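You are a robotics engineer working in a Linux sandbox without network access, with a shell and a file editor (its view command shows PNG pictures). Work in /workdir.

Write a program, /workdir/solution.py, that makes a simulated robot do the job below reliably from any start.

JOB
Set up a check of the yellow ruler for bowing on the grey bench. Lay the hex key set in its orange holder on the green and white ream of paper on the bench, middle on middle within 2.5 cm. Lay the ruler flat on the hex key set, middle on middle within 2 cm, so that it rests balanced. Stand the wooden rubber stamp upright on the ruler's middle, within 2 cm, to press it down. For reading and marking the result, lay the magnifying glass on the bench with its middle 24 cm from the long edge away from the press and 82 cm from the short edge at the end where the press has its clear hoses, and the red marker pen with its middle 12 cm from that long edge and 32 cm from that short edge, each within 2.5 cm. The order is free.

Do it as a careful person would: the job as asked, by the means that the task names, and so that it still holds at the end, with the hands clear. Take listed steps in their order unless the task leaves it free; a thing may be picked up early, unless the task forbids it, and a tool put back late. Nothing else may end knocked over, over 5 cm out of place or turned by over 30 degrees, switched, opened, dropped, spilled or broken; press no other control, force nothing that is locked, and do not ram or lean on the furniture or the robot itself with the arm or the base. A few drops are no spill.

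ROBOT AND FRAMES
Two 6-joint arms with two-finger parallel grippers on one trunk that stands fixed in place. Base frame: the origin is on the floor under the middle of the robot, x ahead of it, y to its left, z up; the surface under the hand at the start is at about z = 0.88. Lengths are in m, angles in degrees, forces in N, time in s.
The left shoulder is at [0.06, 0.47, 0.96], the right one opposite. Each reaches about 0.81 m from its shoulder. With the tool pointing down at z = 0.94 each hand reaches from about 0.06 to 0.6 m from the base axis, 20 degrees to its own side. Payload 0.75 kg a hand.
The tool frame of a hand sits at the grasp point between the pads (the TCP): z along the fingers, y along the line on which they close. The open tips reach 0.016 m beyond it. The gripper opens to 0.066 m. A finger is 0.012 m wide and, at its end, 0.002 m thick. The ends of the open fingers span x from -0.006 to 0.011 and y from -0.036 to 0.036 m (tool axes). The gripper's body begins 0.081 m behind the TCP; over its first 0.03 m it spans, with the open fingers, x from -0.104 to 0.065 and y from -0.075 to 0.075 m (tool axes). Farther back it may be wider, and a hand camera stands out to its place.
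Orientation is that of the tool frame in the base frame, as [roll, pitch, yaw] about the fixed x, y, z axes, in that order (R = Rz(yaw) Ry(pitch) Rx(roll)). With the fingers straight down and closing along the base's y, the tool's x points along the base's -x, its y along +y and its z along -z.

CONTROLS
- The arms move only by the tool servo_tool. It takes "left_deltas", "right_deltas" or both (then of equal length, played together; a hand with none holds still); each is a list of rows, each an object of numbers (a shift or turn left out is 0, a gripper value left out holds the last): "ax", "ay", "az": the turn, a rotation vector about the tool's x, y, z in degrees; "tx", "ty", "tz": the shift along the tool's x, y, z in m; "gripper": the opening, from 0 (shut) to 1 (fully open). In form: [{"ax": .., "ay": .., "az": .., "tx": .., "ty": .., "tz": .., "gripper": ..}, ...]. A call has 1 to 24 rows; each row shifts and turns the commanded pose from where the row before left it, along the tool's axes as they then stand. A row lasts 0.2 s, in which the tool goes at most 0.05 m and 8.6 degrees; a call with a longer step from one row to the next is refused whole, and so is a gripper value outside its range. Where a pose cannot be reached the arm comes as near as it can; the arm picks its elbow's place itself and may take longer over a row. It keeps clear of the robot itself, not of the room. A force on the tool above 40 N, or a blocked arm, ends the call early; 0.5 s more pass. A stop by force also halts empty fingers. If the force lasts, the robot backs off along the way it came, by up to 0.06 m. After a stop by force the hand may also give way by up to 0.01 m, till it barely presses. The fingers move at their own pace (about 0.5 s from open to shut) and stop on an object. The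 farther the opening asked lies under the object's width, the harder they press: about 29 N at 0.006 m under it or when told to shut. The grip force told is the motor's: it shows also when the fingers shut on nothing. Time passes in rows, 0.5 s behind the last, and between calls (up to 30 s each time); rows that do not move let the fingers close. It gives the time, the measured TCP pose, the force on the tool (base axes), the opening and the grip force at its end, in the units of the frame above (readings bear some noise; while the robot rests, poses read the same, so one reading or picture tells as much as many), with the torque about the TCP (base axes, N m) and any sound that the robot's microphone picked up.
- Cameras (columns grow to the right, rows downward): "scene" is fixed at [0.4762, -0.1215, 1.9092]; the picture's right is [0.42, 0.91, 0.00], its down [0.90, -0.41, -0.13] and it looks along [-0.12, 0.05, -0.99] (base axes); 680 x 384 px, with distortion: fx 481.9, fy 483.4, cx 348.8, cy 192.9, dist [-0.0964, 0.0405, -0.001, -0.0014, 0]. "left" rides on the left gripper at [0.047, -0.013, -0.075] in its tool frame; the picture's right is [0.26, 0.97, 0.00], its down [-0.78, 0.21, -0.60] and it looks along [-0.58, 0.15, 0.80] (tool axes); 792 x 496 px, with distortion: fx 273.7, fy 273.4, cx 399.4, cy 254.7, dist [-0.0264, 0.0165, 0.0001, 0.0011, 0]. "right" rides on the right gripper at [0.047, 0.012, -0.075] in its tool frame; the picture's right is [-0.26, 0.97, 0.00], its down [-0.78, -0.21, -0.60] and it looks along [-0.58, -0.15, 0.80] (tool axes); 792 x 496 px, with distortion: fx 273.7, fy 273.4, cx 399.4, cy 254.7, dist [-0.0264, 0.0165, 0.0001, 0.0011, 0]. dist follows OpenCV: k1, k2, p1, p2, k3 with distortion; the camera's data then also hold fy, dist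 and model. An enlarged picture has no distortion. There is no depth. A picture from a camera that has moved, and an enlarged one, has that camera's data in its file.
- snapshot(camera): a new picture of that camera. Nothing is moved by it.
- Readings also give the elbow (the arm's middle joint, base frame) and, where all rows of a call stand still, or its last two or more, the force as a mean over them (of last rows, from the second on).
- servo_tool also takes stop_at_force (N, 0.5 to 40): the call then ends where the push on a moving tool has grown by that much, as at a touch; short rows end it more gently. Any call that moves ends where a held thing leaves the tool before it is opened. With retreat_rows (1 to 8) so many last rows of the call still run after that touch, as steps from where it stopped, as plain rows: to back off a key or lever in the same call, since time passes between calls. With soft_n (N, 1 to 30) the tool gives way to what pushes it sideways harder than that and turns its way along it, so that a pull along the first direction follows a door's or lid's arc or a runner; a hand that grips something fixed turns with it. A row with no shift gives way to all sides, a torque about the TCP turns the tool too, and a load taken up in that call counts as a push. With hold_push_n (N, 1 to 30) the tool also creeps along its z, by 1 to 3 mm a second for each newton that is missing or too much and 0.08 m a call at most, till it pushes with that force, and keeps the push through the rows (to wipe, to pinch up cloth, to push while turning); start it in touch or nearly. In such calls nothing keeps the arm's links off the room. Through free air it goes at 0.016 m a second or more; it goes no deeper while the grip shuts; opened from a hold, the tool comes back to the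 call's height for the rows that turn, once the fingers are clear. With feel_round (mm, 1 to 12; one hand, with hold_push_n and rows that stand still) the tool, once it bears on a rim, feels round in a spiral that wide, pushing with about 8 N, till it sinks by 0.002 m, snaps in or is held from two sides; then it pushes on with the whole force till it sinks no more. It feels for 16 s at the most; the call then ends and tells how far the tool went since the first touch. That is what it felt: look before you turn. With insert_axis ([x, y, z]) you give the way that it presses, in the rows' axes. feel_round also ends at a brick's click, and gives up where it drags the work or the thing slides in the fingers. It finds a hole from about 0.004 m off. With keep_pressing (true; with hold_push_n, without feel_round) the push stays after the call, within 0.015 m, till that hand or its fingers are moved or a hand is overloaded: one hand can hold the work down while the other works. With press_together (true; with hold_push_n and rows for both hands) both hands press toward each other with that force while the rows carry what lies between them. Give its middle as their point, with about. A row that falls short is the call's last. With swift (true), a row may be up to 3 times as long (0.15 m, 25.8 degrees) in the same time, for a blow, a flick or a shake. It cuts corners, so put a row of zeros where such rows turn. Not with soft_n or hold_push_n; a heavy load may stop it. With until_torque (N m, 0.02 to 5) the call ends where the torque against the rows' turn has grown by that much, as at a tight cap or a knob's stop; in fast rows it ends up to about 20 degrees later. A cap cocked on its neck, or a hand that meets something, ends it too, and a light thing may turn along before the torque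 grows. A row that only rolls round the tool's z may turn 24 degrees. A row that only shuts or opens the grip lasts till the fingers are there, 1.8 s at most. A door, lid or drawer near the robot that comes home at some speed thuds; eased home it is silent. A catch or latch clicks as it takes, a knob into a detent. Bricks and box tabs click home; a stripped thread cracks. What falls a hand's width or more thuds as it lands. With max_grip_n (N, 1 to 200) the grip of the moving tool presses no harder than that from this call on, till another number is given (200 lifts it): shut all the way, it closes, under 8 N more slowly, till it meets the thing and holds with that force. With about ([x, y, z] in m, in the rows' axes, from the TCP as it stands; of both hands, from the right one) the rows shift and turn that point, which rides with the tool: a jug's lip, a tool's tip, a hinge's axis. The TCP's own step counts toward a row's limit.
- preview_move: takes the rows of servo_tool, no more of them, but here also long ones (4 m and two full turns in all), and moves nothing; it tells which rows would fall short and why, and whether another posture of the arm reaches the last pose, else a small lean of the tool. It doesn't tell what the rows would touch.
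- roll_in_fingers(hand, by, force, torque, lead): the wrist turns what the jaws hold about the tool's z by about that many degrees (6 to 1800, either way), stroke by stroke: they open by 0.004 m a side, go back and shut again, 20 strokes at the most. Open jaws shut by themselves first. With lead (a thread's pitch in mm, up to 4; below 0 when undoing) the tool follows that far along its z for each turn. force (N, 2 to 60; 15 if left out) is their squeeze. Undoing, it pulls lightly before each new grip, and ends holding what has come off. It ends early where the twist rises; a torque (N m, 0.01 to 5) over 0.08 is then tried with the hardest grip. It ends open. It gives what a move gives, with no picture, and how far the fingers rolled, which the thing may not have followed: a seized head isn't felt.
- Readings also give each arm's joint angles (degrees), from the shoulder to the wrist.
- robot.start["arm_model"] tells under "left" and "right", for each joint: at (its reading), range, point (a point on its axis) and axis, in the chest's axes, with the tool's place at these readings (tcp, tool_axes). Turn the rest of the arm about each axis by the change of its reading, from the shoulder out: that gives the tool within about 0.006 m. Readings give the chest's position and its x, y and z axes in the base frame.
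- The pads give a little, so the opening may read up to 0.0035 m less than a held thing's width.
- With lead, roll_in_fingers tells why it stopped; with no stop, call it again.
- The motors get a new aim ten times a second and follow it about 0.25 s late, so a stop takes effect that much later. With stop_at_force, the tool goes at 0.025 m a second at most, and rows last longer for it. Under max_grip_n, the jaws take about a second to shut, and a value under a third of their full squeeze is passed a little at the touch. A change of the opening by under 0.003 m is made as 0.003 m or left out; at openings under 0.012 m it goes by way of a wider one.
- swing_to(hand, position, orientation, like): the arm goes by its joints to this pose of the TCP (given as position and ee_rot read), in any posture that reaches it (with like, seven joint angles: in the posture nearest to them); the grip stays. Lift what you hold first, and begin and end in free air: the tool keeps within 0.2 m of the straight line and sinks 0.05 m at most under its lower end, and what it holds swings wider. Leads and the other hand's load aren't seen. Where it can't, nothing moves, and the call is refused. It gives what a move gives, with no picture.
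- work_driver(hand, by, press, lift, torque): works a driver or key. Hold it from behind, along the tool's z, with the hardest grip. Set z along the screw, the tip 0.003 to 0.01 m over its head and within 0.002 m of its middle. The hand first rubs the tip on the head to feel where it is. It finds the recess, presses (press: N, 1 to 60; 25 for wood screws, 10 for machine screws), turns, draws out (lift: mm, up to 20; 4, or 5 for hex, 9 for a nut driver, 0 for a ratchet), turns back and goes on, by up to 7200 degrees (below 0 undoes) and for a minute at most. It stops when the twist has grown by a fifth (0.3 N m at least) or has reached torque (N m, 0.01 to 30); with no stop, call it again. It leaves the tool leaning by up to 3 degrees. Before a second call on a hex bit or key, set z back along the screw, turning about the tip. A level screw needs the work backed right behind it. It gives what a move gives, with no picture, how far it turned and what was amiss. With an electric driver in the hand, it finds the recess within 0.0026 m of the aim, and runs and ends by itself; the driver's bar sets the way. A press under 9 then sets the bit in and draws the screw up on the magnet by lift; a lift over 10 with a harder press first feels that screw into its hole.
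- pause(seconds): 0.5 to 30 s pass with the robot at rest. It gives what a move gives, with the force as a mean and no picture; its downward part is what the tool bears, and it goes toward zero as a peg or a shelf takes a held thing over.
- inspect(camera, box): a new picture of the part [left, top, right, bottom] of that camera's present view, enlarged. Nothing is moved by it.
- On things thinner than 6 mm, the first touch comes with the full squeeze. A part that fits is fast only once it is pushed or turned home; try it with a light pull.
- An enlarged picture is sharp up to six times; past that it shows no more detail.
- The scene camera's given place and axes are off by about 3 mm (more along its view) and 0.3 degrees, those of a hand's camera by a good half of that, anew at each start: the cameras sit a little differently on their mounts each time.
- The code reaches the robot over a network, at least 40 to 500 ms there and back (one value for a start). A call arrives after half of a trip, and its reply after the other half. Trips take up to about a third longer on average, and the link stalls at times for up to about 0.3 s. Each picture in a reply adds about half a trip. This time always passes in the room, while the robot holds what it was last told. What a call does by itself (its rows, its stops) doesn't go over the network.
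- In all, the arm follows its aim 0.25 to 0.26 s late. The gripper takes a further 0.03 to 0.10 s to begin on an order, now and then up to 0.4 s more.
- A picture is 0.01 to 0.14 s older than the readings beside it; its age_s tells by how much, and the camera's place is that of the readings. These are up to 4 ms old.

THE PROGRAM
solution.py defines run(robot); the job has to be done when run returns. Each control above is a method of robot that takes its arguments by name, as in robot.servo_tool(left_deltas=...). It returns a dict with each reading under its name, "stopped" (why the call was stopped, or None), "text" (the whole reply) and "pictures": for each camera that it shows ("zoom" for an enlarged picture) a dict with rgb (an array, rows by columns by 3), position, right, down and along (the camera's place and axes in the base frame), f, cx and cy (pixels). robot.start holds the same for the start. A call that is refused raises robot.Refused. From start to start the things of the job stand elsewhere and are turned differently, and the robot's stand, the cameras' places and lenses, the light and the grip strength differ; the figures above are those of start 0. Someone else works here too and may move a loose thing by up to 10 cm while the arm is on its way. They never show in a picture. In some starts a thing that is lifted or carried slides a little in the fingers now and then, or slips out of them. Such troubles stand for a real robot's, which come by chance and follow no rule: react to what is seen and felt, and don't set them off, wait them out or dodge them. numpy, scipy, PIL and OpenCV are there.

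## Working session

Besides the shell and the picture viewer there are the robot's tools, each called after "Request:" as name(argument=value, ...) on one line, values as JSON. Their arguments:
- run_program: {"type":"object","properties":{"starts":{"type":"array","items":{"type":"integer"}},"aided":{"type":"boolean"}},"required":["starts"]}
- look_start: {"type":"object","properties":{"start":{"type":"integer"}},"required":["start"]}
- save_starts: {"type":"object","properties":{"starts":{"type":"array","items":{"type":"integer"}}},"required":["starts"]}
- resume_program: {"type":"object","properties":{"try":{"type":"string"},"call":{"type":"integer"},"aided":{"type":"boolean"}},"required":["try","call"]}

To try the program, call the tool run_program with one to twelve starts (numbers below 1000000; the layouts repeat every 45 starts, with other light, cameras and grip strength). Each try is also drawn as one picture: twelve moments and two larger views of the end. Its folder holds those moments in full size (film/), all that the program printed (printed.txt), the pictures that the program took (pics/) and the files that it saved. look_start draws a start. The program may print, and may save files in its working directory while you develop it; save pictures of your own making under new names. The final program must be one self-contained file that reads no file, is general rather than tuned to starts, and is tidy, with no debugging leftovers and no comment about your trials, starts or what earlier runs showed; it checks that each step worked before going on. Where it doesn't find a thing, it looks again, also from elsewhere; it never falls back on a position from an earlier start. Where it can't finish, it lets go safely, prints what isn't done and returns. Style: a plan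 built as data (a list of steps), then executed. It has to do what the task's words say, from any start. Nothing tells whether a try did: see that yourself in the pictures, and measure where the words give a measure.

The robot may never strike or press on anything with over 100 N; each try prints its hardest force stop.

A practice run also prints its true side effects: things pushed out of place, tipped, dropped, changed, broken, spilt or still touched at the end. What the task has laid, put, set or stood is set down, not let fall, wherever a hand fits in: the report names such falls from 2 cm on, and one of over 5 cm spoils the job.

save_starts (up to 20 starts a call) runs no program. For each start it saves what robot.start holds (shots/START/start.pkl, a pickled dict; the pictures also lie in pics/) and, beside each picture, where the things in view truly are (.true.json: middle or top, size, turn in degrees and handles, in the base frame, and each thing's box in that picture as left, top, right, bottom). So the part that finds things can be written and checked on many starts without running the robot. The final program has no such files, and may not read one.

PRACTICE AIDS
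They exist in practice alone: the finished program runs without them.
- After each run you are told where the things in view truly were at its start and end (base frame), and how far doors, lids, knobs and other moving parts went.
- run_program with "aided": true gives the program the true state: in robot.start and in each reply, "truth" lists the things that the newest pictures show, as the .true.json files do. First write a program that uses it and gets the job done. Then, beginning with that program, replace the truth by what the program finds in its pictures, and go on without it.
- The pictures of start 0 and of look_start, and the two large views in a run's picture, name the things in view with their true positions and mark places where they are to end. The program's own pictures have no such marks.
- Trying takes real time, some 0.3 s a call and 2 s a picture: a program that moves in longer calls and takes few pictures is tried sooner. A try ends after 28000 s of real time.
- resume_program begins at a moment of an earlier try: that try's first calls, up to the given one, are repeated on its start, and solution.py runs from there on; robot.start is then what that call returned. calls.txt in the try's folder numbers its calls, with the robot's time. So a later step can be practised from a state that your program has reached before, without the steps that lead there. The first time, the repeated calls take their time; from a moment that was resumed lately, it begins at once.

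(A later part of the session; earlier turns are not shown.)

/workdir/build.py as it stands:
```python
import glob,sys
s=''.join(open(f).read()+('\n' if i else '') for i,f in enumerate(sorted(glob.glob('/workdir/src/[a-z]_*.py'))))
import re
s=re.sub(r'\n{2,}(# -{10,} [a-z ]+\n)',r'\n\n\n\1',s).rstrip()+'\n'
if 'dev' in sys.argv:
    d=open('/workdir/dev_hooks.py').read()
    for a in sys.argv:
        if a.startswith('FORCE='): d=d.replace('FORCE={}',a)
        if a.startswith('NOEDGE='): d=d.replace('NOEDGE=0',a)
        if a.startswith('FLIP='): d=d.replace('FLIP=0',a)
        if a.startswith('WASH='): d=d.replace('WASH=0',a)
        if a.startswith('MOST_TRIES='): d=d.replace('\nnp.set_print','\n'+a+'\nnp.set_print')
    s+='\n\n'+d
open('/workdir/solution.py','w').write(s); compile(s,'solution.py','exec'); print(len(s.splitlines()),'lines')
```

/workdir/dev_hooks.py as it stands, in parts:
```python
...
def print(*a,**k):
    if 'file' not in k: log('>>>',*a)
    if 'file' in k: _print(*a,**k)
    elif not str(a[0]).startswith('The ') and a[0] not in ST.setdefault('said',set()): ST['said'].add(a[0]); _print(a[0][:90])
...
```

Request:
run_program(starts=[324,326,327,328,329,330,331,332])

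```text
start 324: the program ran to its end; ended at 823 s after 520 calls; force stops 0; side effects: none; picture: runs/051_start324/film.png
truly, at the start (base frame, m): hex key set middle [0.48, 0.141, 0.894], turned 180.0 degrees; ream of paper middle [0.52, -0.01, 0.906], turned 180.0 degrees; ruler middle [0.461, -0.218, 0.881], turned 180.0 degrees; rubber stamp middle [0.351, -0.376, 0.919], turned 180.0 degrees; magnifying glass middle [0.427, -0.458, 0.889], turned 180.0 degrees; layout bench top [0.62, -0.33, 0.88], turned 180.0 degrees; marker pen middle [0.442, 0.204, 0.889], turned 180.0 degrees; finished work tray middle [0.665, -0.495, 0.895], turned -90.0 degrees; gold flower proof card middle [0.665, -0.495, 0.884], its own corners [[0.56, -0.347, 0.884], [0.56, -0.644, 0.884], [0.77, -0.644, 0.884], [0.77, -0.347, 0.884]], 100% lying open; blank blue card middle [0.67, 0.195, 0.88], its own corners [[0.57, 0.347, 0.88], [0.56, 0.05, 0.88], [0.77, 0.043, 0.88], [0.78, 0.339, 0.88]], 100% lying open
truly, at the end (base frame, m): hex key set middle [0.52, -0.013, 0.946], turned 150.0 degrees; ream of paper middle [0.52, -0.01, 0.906], turned 180.0 degrees; ruler middle [0.52, -0.011, 0.962], turned 109.0 degrees; rubber stamp middle [0.52, -0.011, 1.002], turned -80.0 degrees; magnifying glass middle [0.502, -0.356, 0.889], turned -109.0 degrees; layout bench top [0.62, -0.33, 0.88], turned 180.0 degrees; marker pen middle [0.386, 0.153, 0.889], turned -139.0 degrees
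truly, parts that move: air blast knob turns from -120 (shut) to 120 (open) degrees: 0 at the start, 0 to 0 on the way, 0 at the end; spray bottle trigger turns from 0 (shut) to 20 (open) degrees: -0 at the start, -0 to -0 on the way, -0 at the end
Trouble: the ruler lies the other way up.
All is done.

start 326: the program ran to its end; ended at 604 s after 465 calls; force stops 0; side effects: none; picture: runs/051_start326/film.png
truly, at the start (base frame, m): hex key set middle [0.425, 0.136, 0.894], turned 180.0 degrees; ream of paper middle [0.425, -0.027, 0.906], turned -171.0 degrees; ruler middle [0.351, -0.206, 0.881], turned 180.0 degrees; rubber stamp middle [0.317, -0.259, 0.919], turned 180.0 degrees; magnifying glass middle [0.333, -0.511, 0.889], turned 180.0 degrees; layout bench top [0.57, -0.33, 0.88], turned 180.0 degrees; marker pen middle [0.351, 0.225, 0.889], turned 180.0 degrees; blank blue card middle [0.62, 0.195, 0.88], its own corners [[0.52, 0.347, 0.88], [0.51, 0.05, 0.88], [0.72, 0.043, 0.88], [0.73, 0.339, 0.88]], 100% lying open
truly, at the end (base frame, m): hex key set middle [0.425, -0.03, 0.946], turned 129.0 degrees; ream of paper middle [0.425, -0.027, 0.906], turned -171.0 degrees; ruler middle [0.427, -0.03, 0.962], turned 89.0 degrees; rubber stamp middle [0.427, -0.031, 1.002], turned -131.0 degrees; magnifying glass middle [0.454, -0.35, 0.889], turned -141.0 degrees; layout bench top [0.57, -0.33, 0.88], turned 180.0 degrees; marker pen middle [0.342, 0.15, 0.889], turned 129.0 degrees
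Trouble: the hex key set is not where it was.
Trouble: the ruler lies the other way up.
All is done.

start 327: the program ran to its end; ended at 564 s after 444 calls; force stops 0; side effects: none; picture: runs/051_start327/film.png
truly, at the start (base frame, m): hex key set middle [0.417, 0.187, 0.894], turned -180.0 degrees; ream of paper middle [0.553, -0.032, 0.906], turned 114.0 degrees; ruler middle [0.314, -0.196, 0.881], turned -180.0 degrees; rubber stamp middle [0.437, -0.283, 0.919], turned -180.0 degrees; magnifying glass middle [0.378, -0.395, 0.889], turned -180.0 degrees; layout bench top [0.57, -0.33, 0.88], turned -180.0 degrees; marker pen middle [0.388, 0.229, 0.889], turned -180.0 degrees; blank blue card middle [0.62, 0.195, 0.88], its own corners [[0.52, 0.347, 0.88], [0.51, 0.05, 0.88], [0.72, 0.043, 0.88], [0.73, 0.34, 0.88]], 100% lying open
truly, at the end (base frame, m): hex key set middle [0.552, -0.026, 0.946], turned 135.0 degrees; ream of paper middle [0.553, -0.032, 0.906], turned 114.0 degrees; ruler middle [0.552, -0.026, 0.962], turned 55.0 degrees; rubber stamp middle [0.551, -0.027, 1.002], turned -116.0 degrees; magnifying glass middle [0.455, -0.352, 0.889], turned -136.0 degrees; layout bench top [0.57, -0.33, 0.88], turned -180.0 degrees; marker pen middle [0.34, 0.149, 0.889], turned 134.0 degrees
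truly, parts that move: air blast knob turns from -120 (shut) to 120 (open) degrees: 0 at the start, 0 to 0 on the way, 0 at the end
Trouble: the ruler lies the other way up.
All is done.

start 328: the program ran to its end; ended at 719 s after 582 calls; force stops 0; side effects: none; picture: runs/051_start328/film.png
truly, at the start (base frame, m): hex key set middle [0.277, 0.213, 0.894], turned -180.0 degrees; ream of paper middle [0.592, 0.097, 0.906], turned -178.0 degrees; ruler middle [0.321, -0.124, 0.881], turned -180.0 degrees; rubber stamp middle [0.364, -0.195, 0.919], turned -180.0 degrees; magnifying glass middle [0.376, -0.388, 0.889], turned -180.0 degrees; layout bench top [0.57, -0.23, 0.88], turned -180.0 degrees; marker pen middle [0.388, 0.388, 0.889], turned -180.0 degrees; finished work tray middle [0.615, -0.395, 0.895], turned -90.0 degrees; gold flower proof card middle [0.615, -0.395, 0.884], its own corners [[0.51, -0.247, 0.884], [0.51, -0.544, 0.884], [0.72, -0.544, 0.884], [0.72, -0.247, 0.884]], 100% lying open
truly, at the end (base frame, m): hex key set middle [0.592, 0.097, 0.946], turned 122.0 degrees; ream of paper middle [0.592, 0.097, 0.906], turned -178.0 degrees; ruler middle [0.588, 0.097, 0.962], turned -179.0 degrees; rubber stamp middle [0.586, 0.091, 1.002], turned -158.0 degrees; magnifying glass middle [0.456, -0.254, 0.889], turned -138.0 degrees; layout bench top [0.57, -0.23, 0.88], turned -180.0 degrees; marker pen middle [0.344, 0.248, 0.889], turned 142.0 degrees
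truly, parts that move: air blast knob turns from -120 (shut) to 120 (open) degrees: 0 at the start, 0 to 0 on the way, 0 at the end; sheet gap knob turns from 0 (shut) to 180 (open) degrees: 0 at the start, 0 to 0 on the way, 0 at the end; spray bottle trigger turns from 0 (shut) to 20 (open) degrees: -0 at the start, -0 to -0 on the way, -0 at the end
Trouble: the ruler lies the other way up.
All is done.

start 329: the program ran to its end; ended at 654 s after 530 calls; force stops 0; side effects: none; picture: runs/051_start329/film.png
truly, at the start (base frame, m): hex key set middle [0.448, 0.179, 0.894], turned 180.0 degrees; ream of paper middle [0.537, -0.03, 0.906], turned -91.0 degrees; ruler middle [0.366, -0.204, 0.881], turned 180.0 degrees; rubber stamp middle [0.622, -0.28, 0.919], turned 180.0 degrees; magnifying glass middle [0.373, -0.454, 0.889], turned 180.0 degrees; layout bench top [0.62, -0.33, 0.88], turned 180.0 degrees; marker pen middle [0.404, 0.29, 0.889], turned 180.0 degrees; finished work tray middle [0.665, -0.495, 0.895], turned -90.0 degrees; gold flower proof card middle [0.665, -0.495, 0.884], its own corners [[0.56, -0.347, 0.884], [0.56, -0.644, 0.884], [0.77, -0.644, 0.884], [0.77, -0.347, 0.884]], 100% lying open; red foil roll middle [0.86, -0.33, 0.942], turned -80.0 degrees
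truly, at the end (base frame, m): hex key set middle [0.538, -0.031, 0.946], turned 129.0 degrees; ream of paper middle [0.537, -0.03, 0.906], turned -91.0 degrees; ruler middle [0.539, -0.031, 0.962], turned 39.0 degrees; rubber stamp middle [0.541, -0.033, 1.002], turned -151.0 degrees; magnifying glass middle [0.509, -0.349, 0.889], turned -111.0 degrees; layout bench top [0.62, -0.33, 0.88], turned 180.0 degrees; marker pen middle [0.392, 0.15, 0.889], turned 179.0 degrees
truly, parts that move: air blast knob turns from -120 (shut) to 120 (open) degrees: 0 at the start, 0 to 0 on the way, 0 at the end; head stop knob turns from 0 (shut) to 270 (open) degrees: 0 at the start, 0 to 0 on the way, 0 at the end; start button slides from 0 (shut) to 4 (open) mm: -0 at the start, -0 to -0 on the way, -0 at the end; main switch turns from 0 (shut) to 90 (open) degrees: 90 at the start, 90 to 90 on the way, 90 at the end
Trouble: the ruler lies the other way up.
All is done.

start 330: the program ran to its end; ended at 721 s after 480 calls; force stops 0; side effects: none; picture: runs/051_start330/film.png
truly, at the start (base frame, m): hex key set middle [0.309, 0.235, 0.894], turned 180.0 degrees; ream of paper middle [0.47, -0.01, 0.906], turned 180.0 degrees; ruler middle [0.41, -0.171, 0.881], turned 180.0 degrees; rubber stamp middle [0.356, -0.278, 0.919], turned 180.0 degrees; magnifying glass middle [0.341, -0.395, 0.889], turned 180.0 degrees; layout bench top [0.57, -0.33, 0.88], turned 180.0 degrees; marker pen middle [0.424, 0.287, 0.889], turned 180.0 degrees; blank blue card middle [0.62, 0.195, 0.88], its own corners [[0.52, 0.347, 0.88], [0.51, 0.05, 0.88], [0.72, 0.043, 0.88], [0.73, 0.339, 0.88]], 100% lying open; finished work tray middle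 [0.615, -0.495, 0.895], turned -90.0 degrees; gold flower proof card middle [0.615, -0.495, 0.884], its own corners [[0.51, -0.347, 0.884], [0.51, -0.644, 0.884], [0.72, -0.644, 0.884], [0.72, -0.347, 0.884]], 100% lying open
truly, at the end (base frame, m): hex key set middle [0.47, -0.011, 0.946], turned 129.0 degrees; ream of paper middle [0.47, -0.01, 0.906], turned 180.0 degrees; ruler middle [0.47, -0.01, 0.962], turned 10.0 degrees; rubber stamp middle [0.471, -0.009, 1.002], turned -171.0 degrees; magnifying glass middle [0.456, -0.345, 0.889], turned -110.0 degrees; layout bench top [0.57, -0.33, 0.88], turned 180.0 degrees; marker pen middle [0.341, 0.148, 0.889], turned 170.0 degrees
truly, parts that move: air blast knob turns from -120 (shut) to 120 (open) degrees: 0 at the start, 0 to 0 on the way, 0 at the end; spray bottle trigger turns from 0 (shut) to 20 (open) degrees: -0 at the start, -0 to -0 on the way, -0 at the end
Trouble: the marker pen is not where it was.
Trouble: the ruler lies the other way up.
All is done.

start 331: the program ran to its end; ended at 710 s after 445 calls; force stops 0; side effects: none; picture: runs/051_start331/film.png
truly, at the start (base frame, m): hex key set middle [0.387, 0.099, 0.894], turned 180.0 degrees; ream of paper middle [0.397, -0.051, 0.906], turned -177.0 degrees; ruler middle [0.4, -0.241, 0.881], turned 180.0 degrees; rubber stamp middle [0.529, -0.3, 0.919], turned 180.0 degrees; magnifying glass middle [0.331, -0.437, 0.889], turned 180.0 degrees; layout bench top [0.57, -0.38, 0.88], turned 180.0 degrees; marker pen middle [0.427, 0.355, 0.889], turned 180.0 degrees; finished work tray middle [0.615, -0.545, 0.895], turned -90.0 degrees; gold flower proof card middle [0.615, -0.545, 0.884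], its own corners [[0.51, -0.397, 0.884], [0.51, -0.694, 0.884], [0.72, -0.694, 0.884], [0.72, -0.397, 0.884]], 100% lying open; blank blue card middle [0.62, 0.145, 0.88], its own corners [[0.52, 0.297, 0.88], [0.51, 0.0, 0.88], [0.72, -0.007, 0.88], [0.73, 0.289, 0.88]], 100% lying open
truly, at the end (base frame, m): hex key set middle [0.397, -0.051, 0.946], turned 122.0 degrees; ream of paper middle [0.397, -0.051, 0.906], turned -177.0 degrees; ruler middle [0.397, -0.05, 0.962], turned -18.0 degrees; rubber stamp middle [0.397, -0.047, 1.002], turned 173.0 degrees; magnifying glass middle [0.453, -0.398, 0.889], turned 93.0 degrees; layout bench top [0.57, -0.38, 0.88], turned 180.0 degrees; marker pen middle [0.342, 0.099, 0.889], turned 162.0 degrees
truly, parts that move: air blast knob turns from -120 (shut) to 120 (open) degrees: 0 at the start, 0 to 0 on the way, 0 at the end
Trouble: the ruler lies the other way up.
All is done.

start 332: the program ran to its end; ended at 618 s after 464 calls; force stops 0; side effects: none; picture: runs/051_start332/film.png
truly, at the start (base frame, m): hex key set middle [0.311, 0.158, 0.894], turned -180.0 degrees; ream of paper middle [0.592, -0.003, 0.906], turned 73.0 degrees; ruler middle [0.318, -0.288, 0.881], turned -180.0 degrees; rubber stamp middle [0.454, -0.244, 0.919], turned -180.0 degrees; magnifying glass middle [0.354, -0.392, 0.889], turned -180.0 degrees; layout bench top [0.57, -0.33, 0.88], turned -180.0 degrees; marker pen middle [0.362, 0.367, 0.889], turned -180.0 degrees; blank blue card middle [0.62, 0.195, 0.88], its own corners [[0.52, 0.347, 0.88], [0.51, 0.05, 0.88], [0.72, 0.043, 0.88], [0.73, 0.34, 0.88]], 100% lying open; finished work tray middle [0.615, -0.495, 0.895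], turned -90.0 degrees; gold flower proof card middle [0.615, -0.495, 0.884], its own corners [[0.51, -0.347, 0.884], [0.51, -0.644, 0.884], [0.72, -0.644, 0.884], [0.72, -0.347, 0.884]], 100% lying open
truly, at the end (base frame, m): hex key set middle [0.59, 0.001, 0.946], turned 141.0 degrees; ream of paper middle [0.592, -0.003, 0.906], turned 73.0 degrees; ruler middle [0.59, 0.0, 0.962], turned -148.0 degrees; rubber stamp middle [0.591, 0.001, 1.002], turned -117.0 degrees; magnifying glass middle [0.456, -0.353, 0.889], turned -108.0 degrees; layout bench top [0.57, -0.33, 0.88], turned -180.0 degrees; marker pen middle [0.338, 0.15, 0.889], turned 133.0 degrees
truly, parts that move: air blast knob turns from -120 (shut) to 120 (open) degrees: 0 at the start, 0 to 0 on the way, 0 at the end
Trouble: the hex key set is not where it was.
Trouble: the ruler lies the other way up.
All is done.
```

```bash
cd /workdir && cat > t_dev.py <<'E'
import pickle,numpy as np,glob,sys
np.set_printoptions(precision=0,suppress=True,linewidth=170)
for f in sorted(glob.glob(f'runs/{sys.argv[1]}*/lag.pkl')):
    L=pickle.load(open(f,'rb')); d=np.degrees([np.abs(l['cmd']-l['after']).max() for l in L]); k=d.argmax()
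    print(f[5:-8],'max dev %.1f at call %d'%(d[k],L[k]['call']),'J5 max %.0f'%np.degrees(max(l['path'][:,4].max() for l in L)),'J3 min %.0f'%np.degrees(min(l['path'][:,2].min() for l in L)))
E
python3 t_dev.py 051; grep -h "fell short\|STOP" runs/051*/dev.txt | cut -c1-200; grep -c "handed over" runs/051*/dev.txt; python3 build.py dev
```

```text
051_start324 max dev 3.7 at call 443 J5 max 123 J3 min 33
051_start326 max dev 2.9 at call 57 J5 max 114 J3 min 40
051_start327 max dev 3.5 at call 95 J5 max 123 J3 min 33
051_start328 max dev 3.7 at call 46 J5 max 122 J3 min 40
051_start329 max dev 3.6 at call 39 J5 max 114 J3 min 50
051_start330 max dev 3.2 at call 37 J5 max 123 J3 min 35
051_start331 max dev 3.3 at call 96 J5 max 114 J3 min 37
051_start332 max dev 3.7 at call 68 J5 max 123 J3 min 34
runs/051_start324/dev.txt:2
runs/051_start326/dev.txt:2
runs/051_start327/dev.txt:2
runs/051_start328/dev.txt:2
runs/051_start329/dev.txt:2
runs/051_start330/dev.txt:2
runs/051_start331/dev.txt:2
runs/051_start332/dev.txt:2
2109 lines
```

Request:
run_program(starts=[333,334,335,336,337,338,339,340,341,342,343,344])

```text
start 333: the program ran to its end; ended at 371 s after 316 calls; force stops 0; side effects: none; picture: runs/052_start333/film.png
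truly, at the start (base frame, m): hex key set middle [0.377, 0.3, 0.894], turned -180.0 degrees; ream of paper middle [0.525, 0.055, 0.906], turned -3.0 degrees; ruler middle [0.379, -0.089, 0.881], turned -180.0 degrees; rubber stamp middle [0.327, -0.197, 0.919], turned -180.0 degrees; magnifying glass middle [0.327, -0.446, 0.889], turned -180.0 degrees; layout bench top [0.57, -0.28, 0.88], turned -180.0 degrees; marker pen middle [0.309, 0.367, 0.889], turned -180.0 degrees; blank blue card middle [0.62, 0.245, 0.88], its own corners [[0.52, 0.397, 0.88], [0.51, 0.1, 0.88], [0.72, 0.093, 0.88], [0.73, 0.39, 0.88]], 100% lying open
truly, at the end (base frame, m): hex key set middle [0.525, 0.055, 0.946], turned 137.0 degrees; ream of paper middle [0.525, 0.055, 0.906], turned -3.0 degrees; ruler middle [0.526, 0.055, 0.962], turned -133.0 degrees; rubber stamp middle [0.533, 0.055, 1.002], turned -131.0 degrees; magnifying glass middle [0.452, -0.301, 0.889], turned -104.0 degrees; layout bench top [0.57, -0.28, 0.88], turned -180.0 degrees; marker pen middle [0.339, 0.201, 0.889], turned 177.0 degrees
truly, parts that move: air blast knob turns from -120 (shut) to 120 (open) degrees: 0 at the start, 0 to 0 on the way, 0 at the end
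Trouble: the marker pen is not where it was.
All is done.

start 334: the program ran to its end; ended at 361 s after 321 calls; force stops 0; side effects: none; picture: runs/052_start334/film.png
truly, at the start (base frame, m): hex key set middle [0.342, 0.136, 0.894], turned -180.0 degrees; ream of paper middle [0.428, -0.079, 0.906], turned -12.0 degrees; ruler middle [0.376, -0.233, 0.881], turned -180.0 degrees; rubber stamp middle [0.369, -0.283, 0.919], turned -180.0 degrees; magnifying glass middle [0.381, -0.459, 0.889], turned -180.0 degrees; layout bench top [0.57, -0.33, 0.88], turned -180.0 degrees; marker pen middle [0.421, 0.323, 0.889], turned -180.0 degrees; blank blue card middle [0.62, 0.195, 0.88], its own corners [[0.52, 0.347, 0.88], [0.51, 0.05, 0.88], [0.72, 0.043, 0.88], [0.73, 0.34, 0.88]], 100% lying open
truly, at the end (base frame, m): hex key set middle [0.428, -0.077, 0.946], turned 118.0 degrees; ream of paper middle [0.428, -0.079, 0.906], turned -12.0 degrees; ruler middle [0.428, -0.078, 0.961], turned -134.0 degrees; rubber stamp middle [0.429, -0.077, 1.002], turned -142.0 degrees; magnifying glass middle [0.455, -0.35, 0.889], turned 88.0 degrees; layout bench top [0.57, -0.33, 0.88], turned -180.0 degrees; marker pen middle [0.342, 0.143, 0.889], turned 129.0 degrees
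Trouble: the hex key set is not where it was.
All is done.

start 335: the program ran to its end; ended at 358 s after 324 calls; force stops 0; side effects: none; picture: runs/052_start335/film.png
truly, at the start (base frame, m): hex key set middle [0.292, 0.329, 0.894], turned 180.0 degrees; ream of paper middle [0.47, 0.19, 0.906], turned 180.0 degrees; ruler middle [0.438, -0.01, 0.881], turned 180.0 degrees; rubber stamp middle [0.386, -0.129, 0.919], turned 180.0 degrees; magnifying glass middle [0.339, -0.315, 0.889], turned 180.0 degrees; layout bench top [0.57, -0.13, 0.88], turned 180.0 degrees; marker pen middle [0.441, 0.419, 0.889], turned 180.0 degrees; blank blue card middle [0.62, 0.395, 0.88], its own corners [[0.52, 0.547, 0.88], [0.51, 0.25, 0.88], [0.72, 0.243, 0.88], [0.73, 0.539, 0.88]], 100% lying open; finished work tray middle [0.615, -0.295, 0.895], turned -90.0 degrees; gold flower proof card middle [0.615, -0.295, 0.884], its own corners [[0.51, -0.147, 0.884], [0.51, -0.444, 0.884], [0.72, -0.444, 0.884], [0.72, -0.147, 0.884]], 100% lying open
truly, at the end (base frame, m): hex key set middle [0.47, 0.189, 0.946], turned 90.0 degrees; ream of paper middle [0.47, 0.19, 0.906], turned 180.0 degrees; ruler middle [0.471, 0.187, 0.962], turned 161.0 degrees; rubber stamp middle [0.473, 0.186, 1.002], turned -170.0 degrees; magnifying glass middle [0.457, -0.159, 0.889], turned -110.0 degrees; layout bench top [0.57, -0.13, 0.88], turned 180.0 degrees; marker pen middle [0.34, 0.348, 0.889], turned -180.0 degrees
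truly, parts that move: air blast knob turns from -120 (shut) to 120 (open) degrees: 0 at the start, 0 to 0 on the way, 0 at the end
Trouble: the magnifying glass is not where it was.
All is done.

start 336: the program ran to its end; ended at 488 s after 371 calls; force stops 0; side effects: none; picture: runs/052_start336/film.png
truly, at the start (base frame, m): hex key set middle [0.355, 0.164, 0.894], turned -180.0 degrees; ream of paper middle [0.462, 0.001, 0.906], turned -176.0 degrees; ruler middle [0.425, -0.19, 0.881], turned -180.0 degrees; rubber stamp middle [0.357, -0.27, 0.919], turned -180.0 degrees; magnifying glass middle [0.292, -0.349, 0.889], turned 180.0 degrees; layout bench top [0.57, -0.33, 0.88], turned -180.0 degrees; marker pen middle [0.296, 0.353, 0.889], turned -180.0 degrees; blank blue card middle [0.62, 0.195, 0.88], its own corners [[0.52, 0.347, 0.88], [0.51, 0.05, 0.88], [0.72, 0.043, 0.88], [0.73, 0.34, 0.88]], 100% lying open; finished work tray middle [0.615, -0.495, 0.895], turned -90.0 degrees; gold flower proof card middle [0.615, -0.495, 0.884], its own corners [[0.51, -0.347, 0.884], [0.51, -0.644, 0.884], [0.72, -0.644, 0.884], [0.72, -0.347, 0.884]], 100% lying open
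truly, at the end (base frame, m): hex key set middle [0.462, 0.002, 0.946], turned 134.0 degrees; ream of paper middle [0.462, 0.001, 0.906], turned -176.0 degrees; ruler middle [0.464, 0.003, 0.962], turned 53.0 degrees; rubber stamp middle [0.464, 0.003, 1.002], turned -145.0 degrees; magnifying glass middle [0.454, -0.349, 0.889], turned 85.0 degrees; layout bench top [0.57, -0.33, 0.88], turned -180.0 degrees; marker pen middle [0.344, 0.149, 0.889], turned -155.0 degrees
truly, parts that move: air blast knob turns from -120 (shut) to 120 (open) degrees: 0 at the start, 0 to 0 on the way, 0 at the end
Trouble: the magnifying glass is not where it was.
All is done.

start 337: the program ran to its end; ended at 476 s after 410 calls; force stops 0; side effects: none; picture: runs/052_start337/film.png
truly, at the start (base frame, m): hex key set middle [0.426, 0.14, 0.894], turned 180.0 degrees; ream of paper middle [0.591, -0.102, 0.906], turned 84.0 degrees; ruler middle [0.313, -0.241, 0.881], turned 180.0 degrees; rubber stamp middle [0.419, -0.304, 0.919], turned 180.0 degrees; magnifying glass middle [0.34, -0.57, 0.889], turned 180.0 degrees; layout bench top [0.57, -0.38, 0.88], turned 180.0 degrees; marker pen middle [0.397, 0.314, 0.889], turned 180.0 degrees; blank blue card middle [0.62, 0.145, 0.88], its own corners [[0.52, 0.297, 0.88], [0.51, 0.0, 0.88], [0.72, -0.007, 0.88], [0.73, 0.289, 0.88]], 100% lying open
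truly, at the end (base frame, m): hex key set middle [0.592, -0.1, 0.946], turned 14.0 degrees; ream of paper middle [0.591, -0.102, 0.906], turned 84.0 degrees; ruler middle [0.592, -0.098, 0.962], turned -116.0 degrees; rubber stamp middle [0.595, -0.096, 1.002], turned -116.0 degrees; magnifying glass middle [0.457, -0.398, 0.889], turned -146.0 degrees; layout bench top [0.57, -0.38, 0.88], turned 180.0 degrees; marker pen middle [0.345, 0.101, 0.889], turned 124.0 degrees
truly, parts that move: air blast knob turns from -120 (shut) to 120 (open) degrees: 0 at the start, 0 to 0 on the way, 0 at the end; sheet gap knob turns from 0 (shut) to 180 (open) degrees: 0 at the start, 0 to 0 on the way, 0 at the end
Trouble: the ruler is not where it was.
All is done.

start 338: the program ran to its end; ended at 592 s after 532 calls; force stops 0; side effects: none; picture: runs/052_start338/film.png
truly, at the start (base frame, m): hex key set middle [0.516, 0.359, 0.894], turned -180.0 degrees; ream of paper middle [0.583, 0.191, 0.906], turned 176.0 degrees; ruler middle [0.535, -0.007, 0.881], turned -180.0 degrees; rubber stamp middle [0.635, -0.133, 0.919], turned -180.0 degrees; magnifying glass middle [0.41, -0.424, 0.889], turned -180.0 degrees; layout bench top [0.67, -0.23, 0.88], turned -180.0 degrees; marker pen middle [0.422, 0.472, 0.889], turned -180.0 degrees
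truly, at the end (base frame, m): hex key set middle [0.61, 0.188, 0.946], turned 167.0 degrees; ream of paper middle [0.61, 0.189, 0.906], turned 177.0 degrees; ruler middle [0.61, 0.184, 0.962], turned 107.0 degrees; rubber stamp middle [0.612, 0.182, 1.002], turned -83.0 degrees; magnifying glass middle [0.556, -0.25, 0.889], turned -132.0 degrees; layout bench top [0.67, -0.23, 0.88], turned -180.0 degrees; marker pen middle [0.441, 0.247, 0.889], turned 87.0 degrees
truly, parts that move: air blast knob turns from -120 (shut) to 120 (open) degrees: 0 at the start, 0 to 0 on the way, 0 at the end; spray bottle trigger turns from 0 (shut) to 20 (open) degrees: -0 at the start, -0 to -0 on the way, -0 at the end
Trouble: no way was found to go on.
Trouble: the rubber stamp is not where it was.
All is done.

start 339: the program ran to its end; ended at 449 s after 343 calls; force stops 0; side effects: none; picture: runs/052_start339/film.png
truly, at the start (base frame, m): hex key set middle [0.397, 0.187, 0.894], turned 180.0 degrees; ream of paper middle [0.497, 0.021, 0.906], turned 179.0 degrees; ruler middle [0.401, -0.109, 0.881], turned 180.0 degrees; rubber stamp middle [0.477, -0.197, 0.919], turned 180.0 degrees; magnifying glass middle [0.373, -0.358, 0.889], turned 180.0 degrees; layout bench top [0.62, -0.28, 0.88], turned 180.0 degrees; marker pen middle [0.386, 0.405, 0.889], turned 180.0 degrees
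truly, at the end (base frame, m): hex key set middle [0.497, 0.02, 0.946], turned 139.0 degrees; ream of paper middle [0.497, 0.021, 0.906], turned 179.0 degrees; ruler middle [0.494, 0.02, 0.962], turned -130.0 degrees; rubber stamp middle [0.497, 0.023, 1.002], turned -132.0 degrees; magnifying glass middle [0.507, -0.296, 0.889], turned -110.0 degrees; layout bench top [0.62, -0.28, 0.88], turned 180.0 degrees; marker pen middle [0.392, 0.2, 0.889], turned 139.0 degrees
truly, parts that move: air blast knob turns from -120 (shut) to 120 (open) degrees: 0 at the start, 0 to 0 on the way, 0 at the end
All is done.

start 340: the program ran to its end; ended at 433 s after 327 calls; force stops 0; side effects: none; picture: runs/052_start340/film.png
truly, at the start (base frame, m): hex key set middle [0.311, 0.159, 0.894], turned 180.0 degrees; ream of paper middle [0.471, -0.039, 0.906], turned 171.0 degrees; ruler middle [0.399, -0.227, 0.881], turned 180.0 degrees; rubber stamp middle [0.335, -0.334, 0.919], turned 180.0 degrees; magnifying glass middle [0.327, -0.528, 0.889], turned 180.0 degrees; layout bench top [0.57, -0.33, 0.88], turned 180.0 degrees; marker pen middle [0.317, 0.365, 0.889], turned 180.0 degrees; blank blue card middle [0.62, 0.195, 0.88], its own corners [[0.52, 0.347, 0.88], [0.51, 0.05, 0.88], [0.72, 0.043, 0.88], [0.73, 0.339, 0.88]], 100% lying open; finished work tray middle [0.615, -0.495, 0.895], turned -90.0 degrees; gold flower proof card middle [0.615, -0.495, 0.884], its own corners [[0.51, -0.347, 0.884], [0.51, -0.644, 0.884], [0.72, -0.644, 0.884], [0.72, -0.347, 0.884]], 100% lying open
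truly, at the end (base frame, m): hex key set middle [0.469, -0.039, 0.946], turned 131.0 degrees; ream of paper middle [0.471, -0.039, 0.906], turned 171.0 degrees; ruler middle [0.47, -0.038, 0.962], turned -138.0 degrees; rubber stamp middle [0.471, -0.037, 1.002], turned -148.0 degrees; magnifying glass middle [0.454, -0.359, 0.889], turned -108.0 degrees; layout bench top [0.57, -0.33, 0.88], turned 180.0 degrees; marker pen middle [0.341, 0.144, 0.889], turned -178.0 degrees
truly, parts that move: air blast knob turns from -120 (shut) to 120 (open) degrees: 0 at the start, 0 to 0 on the way, 0 at the end
All is done.

start 341: the program ran to its end; ended at 480 s after 345 calls; force stops 0; side effects: none; picture: runs/052_start341/film.png
truly, at the start (base frame, m): hex key set middle [0.472, 0.218, 0.894], turned 180.0 degrees; ream of paper middle [0.448, -0.033, 0.906], turned -3.0 degrees; ruler middle [0.367, -0.165, 0.881], turned 180.0 degrees; rubber stamp middle [0.405, -0.323, 0.919], turned 180.0 degrees; magnifying glass middle [0.414, -0.407, 0.889], turned 180.0 degrees; layout bench top [0.62, -0.33, 0.88], turned 180.0 degrees; marker pen middle [0.481, 0.304, 0.889], turned 180.0 degrees
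truly, at the end (base frame, m): hex key set middle [0.448, -0.032, 0.946], turned 127.0 degrees; ream of paper middle [0.448, -0.033, 0.906], turned -3.0 degrees; ruler middle [0.447, -0.033, 0.962], turned -133.0 degrees; rubber stamp middle [0.448, -0.033, 1.002], turned -143.0 degrees; magnifying glass middle [0.504, -0.352, 0.889], turned 87.0 degrees; layout bench top [0.62, -0.33, 0.88], turned 180.0 degrees; marker pen middle [0.392, 0.15, 0.889], turned 137.0 degrees
Trouble: the ruler is not where it was.
All is done.

start 342: the program ran to its end; ended at 468 s after 393 calls; force stops 0; side effects: none; picture: runs/052_start342/film.png
truly, at the start (base frame, m): hex key set middle [0.428, 0.309, 0.894], turned -180.0 degrees; ream of paper middle [0.575, 0.104, 0.906], turned 9.0 degrees; ruler middle [0.37, -0.106, 0.881], turned -180.0 degrees; rubber stamp middle [0.343, -0.249, 0.919], turned -180.0 degrees; magnifying glass middle [0.32, -0.463, 0.889], turned -180.0 degrees; layout bench top [0.57, -0.23, 0.88], turned -180.0 degrees; marker pen middle [0.377, 0.481, 0.889], turned -180.0 degrees; finished work tray middle [0.615, -0.395, 0.895], turned -90.0 degrees; gold flower proof card middle [0.615, -0.395, 0.884], its own corners [[0.51, -0.247, 0.884], [0.51, -0.544, 0.884], [0.72, -0.544, 0.884], [0.72, -0.247, 0.884]], 100% lying open; blank blue card middle [0.62, 0.295, 0.88], its own corners [[0.52, 0.447, 0.88], [0.51, 0.15, 0.88], [0.72, 0.143, 0.88], [0.73, 0.44, 0.88]], 100% lying open
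truly, at the end (base frame, m): hex key set middle [0.575, 0.104, 0.946], turned 159.0 degrees; ream of paper middle [0.575, 0.104, 0.906], turned 9.0 degrees; ruler middle [0.574, 0.108, 0.962], turned -72.0 degrees; rubber stamp middle [0.568, 0.107, 1.002], turned -82.0 degrees; magnifying glass middle [0.453, -0.247, 0.889], turned -111.0 degrees; layout bench top [0.57, -0.23, 0.88], turned -180.0 degrees; marker pen middle [0.342, 0.25, 0.889], turned 139.0 degrees
truly, parts that move: air blast knob turns from -120 (shut) to 120 (open) degrees: 0 at the start, 0 to 0 on the way, 0 at the end; sheet gap knob turns from 0 (shut) to 180 (open) degrees: 0 at the start, 0 to 0 on the way, 0 at the end
All is done.

start 343: the program ran to its end; ended at 388 s after 319 calls; force stops 0; side effects: none; picture: runs/052_start343/film.png
truly, at the start (base frame, m): hex key set middle [0.483, 0.128, 0.894], turned -180.0 degrees; ream of paper middle [0.52, -0.06, 0.906], turned 180.0 degrees; ruler middle [0.373, -0.195, 0.881], turned -180.0 degrees; rubber stamp middle [0.513, -0.255, 0.919], turned -180.0 degrees; magnifying glass middle [0.376, -0.53, 0.889], turned -180.0 degrees; layout bench top [0.62, -0.38, 0.88], turned -180.0 degrees; marker pen middle [0.421, 0.249, 0.889], turned -180.0 degrees; blank blue card middle [0.67, 0.145, 0.88], its own corners [[0.57, 0.297, 0.88], [0.56, 0.0, 0.88], [0.77, -0.007, 0.88], [0.78, 0.29, 0.88]], 100% lying open
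truly, at the end (base frame, m): hex key set middle [0.52, -0.06, 0.946], turned 129.0 degrees; ream of paper middle [0.52, -0.06, 0.906], turned 180.0 degrees; ruler middle [0.521, -0.06, 0.962], turned -140.0 degrees; rubber stamp middle [0.523, -0.06, 1.002], turned -150.0 degrees; magnifying glass middle [0.509, -0.403, 0.889], turned -109.0 degrees; layout bench top [0.62, -0.38, 0.88], turned -180.0 degrees; marker pen middle [0.392, 0.099, 0.889], turned -180.0 degrees
truly, parts that move: air blast knob turns from -120 (shut) to 120 (open) degrees: 0 at the start, 0 to 0 on the way, 0 at the end
Trouble: the hex key set is not where it was.
All is done.

start 344: the program ran to its end; ended at 504 s after 436 calls; force stops 0; side effects: none; picture: runs/052_start344/film.png
truly, at the start (base frame, m): hex key set middle [0.357, 0.239, 0.894], turned 180.0 degrees; ream of paper middle [0.457, 0.075, 0.906], turned -8.0 degrees; ruler middle [0.361, -0.191, 0.881], turned 180.0 degrees; rubber stamp middle [0.326, -0.247, 0.919], turned 180.0 degrees; magnifying glass middle [0.369, -0.428, 0.889], turned 180.0 degrees; layout bench top [0.57, -0.28, 0.88], turned 180.0 degrees; marker pen middle [0.348, 0.432, 0.889], turned 180.0 degrees; blank blue card middle [0.62, 0.245, 0.88], its own corners [[0.52, 0.397, 0.88], [0.51, 0.1, 0.88], [0.72, 0.093, 0.88], [0.73, 0.389, 0.88]], 100% lying open; finished work tray middle [0.615, -0.445, 0.895], turned -90.0 degrees; gold flower proof card middle [0.615, -0.445, 0.884], its own corners [[0.51, -0.297, 0.884], [0.51, -0.594, 0.884], [0.72, -0.594, 0.884], [0.72, -0.297, 0.884]], 100% lying open
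truly, at the end (base frame, m): hex key set middle [0.45, 0.056, 0.946], turned -48.0 degrees; ream of paper middle [0.451, 0.054, 0.906], turned -10.0 degrees; ruler middle [0.451, 0.051, 0.962], turned 80.0 degrees; rubber stamp middle [0.452, 0.055, 1.002], turned -101.0 degrees; magnifying glass middle [0.454, -0.299, 0.889], turned -140.0 degrees; layout bench top [0.57, -0.28, 0.88], turned 180.0 degrees; marker pen middle [0.337, 0.205, 0.889], turned 171.0 degrees
truly, parts that move: air blast knob turns from -120 (shut) to 120 (open) degrees: 0 at the start, 0 to 0 on the way, 0 at the end
Trouble: the right arm stopped in row 7 (right hand): the held thing left the tool; the co
Trouble: the right arm stopped in row 2 (right hand): the held thing left the tool; the co
All is done.
```

```bash
cd /workdir && ./ev.sh 052_start338 | cut -c1-200; grep -n "survey\|miss" runs/052_start338/dev.txt | cut -c1-220; ./ev.sh 052_start344 | cut -c1-160; python3 t_dev.py 052; sed -n 286,326p src/g_job.py
```

```text
[11 t5] MOVE ream of paper left cost 0.1 SLIDE lean 30 up 1 roll 0 s -167 to [611.8 181.8 906.2] yaw -4
[55 t58] MOVE hex key set left cost 2.3 lean 23 up 1 roll 0 s -30 to [613.5 181.7 946.5] yaw -13
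[112 t124] MOVE marker pen left cost 4.8 lean 0 up 1 roll 20 s 2 to [439.8 242.6 889.2] yaw -93
[179 t198] MOVE ruler left cost 3.2 lean 45 up 1 roll 0 s -35 to [613.4 181. 962. ] yaw -73
[239 t271] MOVE magnifying glass right cost 1.3 lean 23 up 1 roll 0 s 8 to [ 560.5 -257.3 889. ] yaw 47
[299 t341] MOVE rubber stamp right cost 5.5 lean 45 up 1 roll 0 s -2 to [400. 100. 919.] yaw 60
[359 t412] MOVE rubber stamp left cost 0.7 lean 38 up 1 roll 0 s 1 to [ 614.3 176.9 1002.5] yaw 97
[435 t505] >>> Trouble: no way was found to go on.
[479 t544] MOVE rubber stamp left cost 1.1 lean 52 up 1 roll 0 s -0 to [ 614.2 176.9 1002.5] yaw -103
[485 t556] >>> Trouble: the rubber stamp is not where it was.
3:[11 t5] survey v1  rea:0.587,0.184,0.880,-4 hex:0.520,0.352,0.880,0 rul:0.539,-0.014,0.880,0 rub:0.639,-0.141,0.880,-1 mag:0.415,-0.432,0.880,-0 mar:0.426,0.463,0.880,-0
4:[11 t5]    miss {'hex': 181, 'mar': 222, 'mag': 231}
33:[55 t58] survey v8  rea:0.613,0.182,0.880,-3 hex:0.520,0.352,0.880,0 rul:0.539,-0.014,0.880,0 rub:0.639,-0.141,0.880,-1 mag:0.415,-0.432,0.880,-0 mar:0.426,0.463,0.880,-0
34:[55 t58]    miss {'hex': 194, 'mar': 222, 'mag': 231}
82:[112 t124] survey v19  rea:0.613,0.182,0.880,-3 rul:0.539,-0.014,0.880,0 rub:0.639,-0.141,0.880,-1 mag:0.415,-0.432,0.880,-0 mar:0.426,0.463,0.880,-0 hex:0.613,0.181,0.932,-13
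83:[112 t124]    miss {'hex': 1, 'mar': 222, 'rul': 209, 'mag': 231}
136:[179 t198] survey v30  rea:0.614,0.182,0.880,-3 rul:0.539,-0.014,0.880,0 rub:0.639,-0.141,0.880,-1 mag:0.415,-0.432,0.880,-0 hex:0.613,0.181,0.932,-13 mar:0.443,0.240,0.880,-93
137:[179 t198]    miss {'hex': 1, 'mar': 4, 'rul': 209, 'mag': 231}
186:[239 t271] survey v42  rea:0.614,0.182,0.880,-3 rub:0.639,-0.141,0.880,-1 mag:0.415,-0.432,0.880,-0 hex:0.614,0.181,0.932,-13 mar:0.443,0.240,0.880,-93 rul:0.614,0.177,0.961,-73
187:[239 t271]    miss {'hex': 1, 'mar': 4, 'rul': 4, 'rub': 319, 'mag': 231}
238:[299 t341] survey v54  rea:0.614,0.182,0.880,-3 rub:0.639,-0.141,0.880,-1 hex:0.614,0.181,0.932,-13 mar:0.443,0.240,0.880,-93 rul:0.614,0.177,0.961,-73 mag:0.560,-0.257,0.880,48
239:[299 t341]    miss {'hex': 1, 'mar': 4, 'rul': 4, 'rub': 319, 'mag': 6}
292:[359 t412] survey v65  rea:0.614,0.182,0.880,-3 hex:0.614,0.181,0.932,-13 mar:0.443,0.240,0.880,-93 rul:0.614,0.177,0.961,-73 mag:0.560,-0.257,0.880,48 rub:0.398,0.101,0.880,60
293:[359 t412]    miss {'hex': 1, 'mar': 4, 'rul': 4, 'rub': 229, 'mag': 6}
345:[435 t505] survey v77  rea:0.614,0.182,0.880,-3 hex:0.613,0.181,0.932,-13 mar:0.443,0.240,0.880,-93 rul:0.614,0.177,0.961,-73 mag:0.560,-0.257,0.880,48 rub:0.742,0.180,0.933,-11RP[-178.  -73.]
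346:[435 t505]    miss {'hex': 1, 'mar': 4, 'rul': 4, 'rub': 128, 'mag': 6}
351:[479 t544] survey v79  rea:0.613,0.182,0.880,-3 hex:0.613,0.181,0.932,-13 mar:0.443,0.240,0.880,-93 rul:0.614,0.177,0.961,-73 mag:0.560,-0.257,0.880,48 rub:0.682,0.175,0.932,-119
352:[479 t544]    miss {'hex': 1, 'mar': 4, 'rul': 4, 'rub': 67, 'mag': 6}
361:[532 t567] survey v82  rea:0.614,0.182,0.880,-3 hex:0.613,0.181,0.932,-13 mar:0.443,0.240,0.880,-93 rul:0.614,0.177,0.961,-73 mag:0.560,-0.257,0.880,48 rub:0.615,0.175,0.963,98
362:[532 t567]    miss {'hex': 1, 'mar': 4, 'rul': 4, 'rub': 2, 'mag': 6}
[11 t3] MOVE ream of paper left cost 0.3 SLIDE lean 30 up 1 roll 0 s -27 to [453. 62.1 906.2] yaw 172
[59 t61] MOVE hex key set left cost 1.0 lean 23 up 1 roll 0 s -0 to [450. 58.3 946.5] yaw 130
[115 t133] MOVE marker pen left cost 1.8 lean 7 up 1 roll 0 s -43 to [334.8 210.3 889.2] yaw -10
[171 t193] MOVE ruler right cost 1.5 lean 38 up 1 roll 0 s 18 to [448.1 57.8 962. ] yaw -130
[197 t232] stopped in row 7 (right hand): the held thing left the tool
[209 t245] MOVE ruler right cost 1.3 lean 38 up 1 roll 0 s 3 to [448.1 57.8 962. ] yaw -130
[254 t303] stopped in row 2 (right hand): the held thing left the tool
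[266 t315] MOVE ruler right cost 2.5 lean 30 up 1 roll 0 s 46 to [448.2 57.8 962. ] yaw -100
[330 t384] MOVE rubber stamp right cost 1.3 lean 45 up 1 roll 0 s -2 to [ 449.8 56.6 1002.5] yaw 80
[379 t441] MOVE magnifying glass right cost 1.0 lean 23 up 1 roll 0 s 8 to [ 452. -293.7 889. ] yaw 40
052_start333 max dev 3.4 at call 177 J5 max 114 J3 min 49
052_start334 max dev 3.1 at call 55 J5 max 114 J3 min 48
052_start335 max dev 3.1 at call 128 J5 max 114 J3 min 37
052_start336 max dev 3.5 at call 198 J5 max 123 J3 min 35
052_start337 max dev 3.2 at call 231 J5 max 114 J3 min 44
052_start338 max dev 3.3 at call 82 J5 max 114 J3 min 34
052_start339 max dev 3.2 at call 317 J5 max 114 J3 min 49
052_start340 max dev 3.3 at call 35 J5 max 114 J3 min 49
052_start341 max dev 3.0 at call 255 J5 max 114 J3 min 54
052_start342 max dev 3.2 at call 243 J5 max 114 J3 min 38
052_start343 max dev 3.6 at call 56 J5 max 114 J3 min 53
052_start344 max dev 3.1 at call 86 J5 max 117 J3 min 34

    def dragging_move(self, step, obstacles):
        """A drag by the thing's top to where the fingers fit round it."""
        scene, name, thing = self.scene, step.name, self.scene.things[step.name]
        if any(costs.min(initial=np.inf) < EASY for _, _, costs in self.takings(name, obstacles)):
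            return NO_MOVE
        turn, length = grid(DEG * np.arange(0, 360, 45), (0.03, 0.055)).T
        shifts = turn_about(2, heading(thing.pose) + turn)[..., 0] * length[:, None]
        ends, level = shifted(thing.pose, shifts), scene.support_under(name, thing.pose[:3, 3])[0]
        skins = [apply(shifted(thing.pose, share * shifts), thing.shape.skin) for share in np.linspace(0, 1, 12)]
        gaps = np.array([room_beside(skin, level + 0 * turn, obstacles) for skin in skins])
        free = ((gaps.min(0) > np.minimum(gaps[0], 0.004) - 0.002) & (scene.from_edges(ends[:, :3, 3]).min(1) > 0.04)
                & [scene.support_under(name, place)[0] == level for place in ends[:, :3, 3]])
        after = np.array([thing.shape.levelled(end, level) for end in ends])
        costs = 2 * DETOUR + length / 0.03 + onward_costs(self.arms, name, after, obstacles)
        return self.best_slide(name, presses_on(thing, name), ends, np.where(free, costs, np.inf), obstacles)

    def room_making_move(self, step):
        """A short push on the ream, if it leaves no room at the step's place on the bench."""
        ream = self.scene.things[REAM]
        place = apply(inverse(ream.pose), np.array([(*self.goal(step)[0], BENCH_Z)]))[0, :2]
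        gaps = np.abs(place) - ream.shape.size[:2] / 2
        side = gaps.argmax()
        length = min(0.02 - gaps[side], MOST_REAM_SHIFT - self.ream_shift)
        if step.onto in SHAPES or gaps[side] > 0.01 or length < 0.008:
            return NO_MOVE
        inward = turn_about(2, side * np.pi / 2 + (place[side] > 0) * np.pi)
        along, turn, lean = grid((0, -0.03, 0.03), DEG * np.arange(-30, 31, 15), DEG * np.array([30, 40])).T
        spots = np.c_[0 * along - ream.shape.size[side] / 2 - 0.012, along, 0 * along + 0.008]
        presses = pose_of(0 * UP, inward) @ tips_at(spots, tool_turn(turn, lean))
        return self.best_slide(REAM, presses, [ream.pose @ pose_of(length * inward[:, 0])], 0, self.scene.others(REAM))

    def next_move(self):
        """The first open step that is easy, else the least hard way on.  What was just cleared away waits its turn."""
        scene = self.scene
        if REAM not in scene.things:
            raise Trouble(f"nothing can be done without the {REAM}")
        steps = [step for step in PLAN if self.is_ready(step) and not self.is_done(step)
                 and (step.name == self.load.name if self.load else step.name in scene.things)]
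        steps = [step for step in steps if step.name != self.cleared] or steps
        free = [step for step in steps if self.load or not scene.lying_on(step.name)]
```

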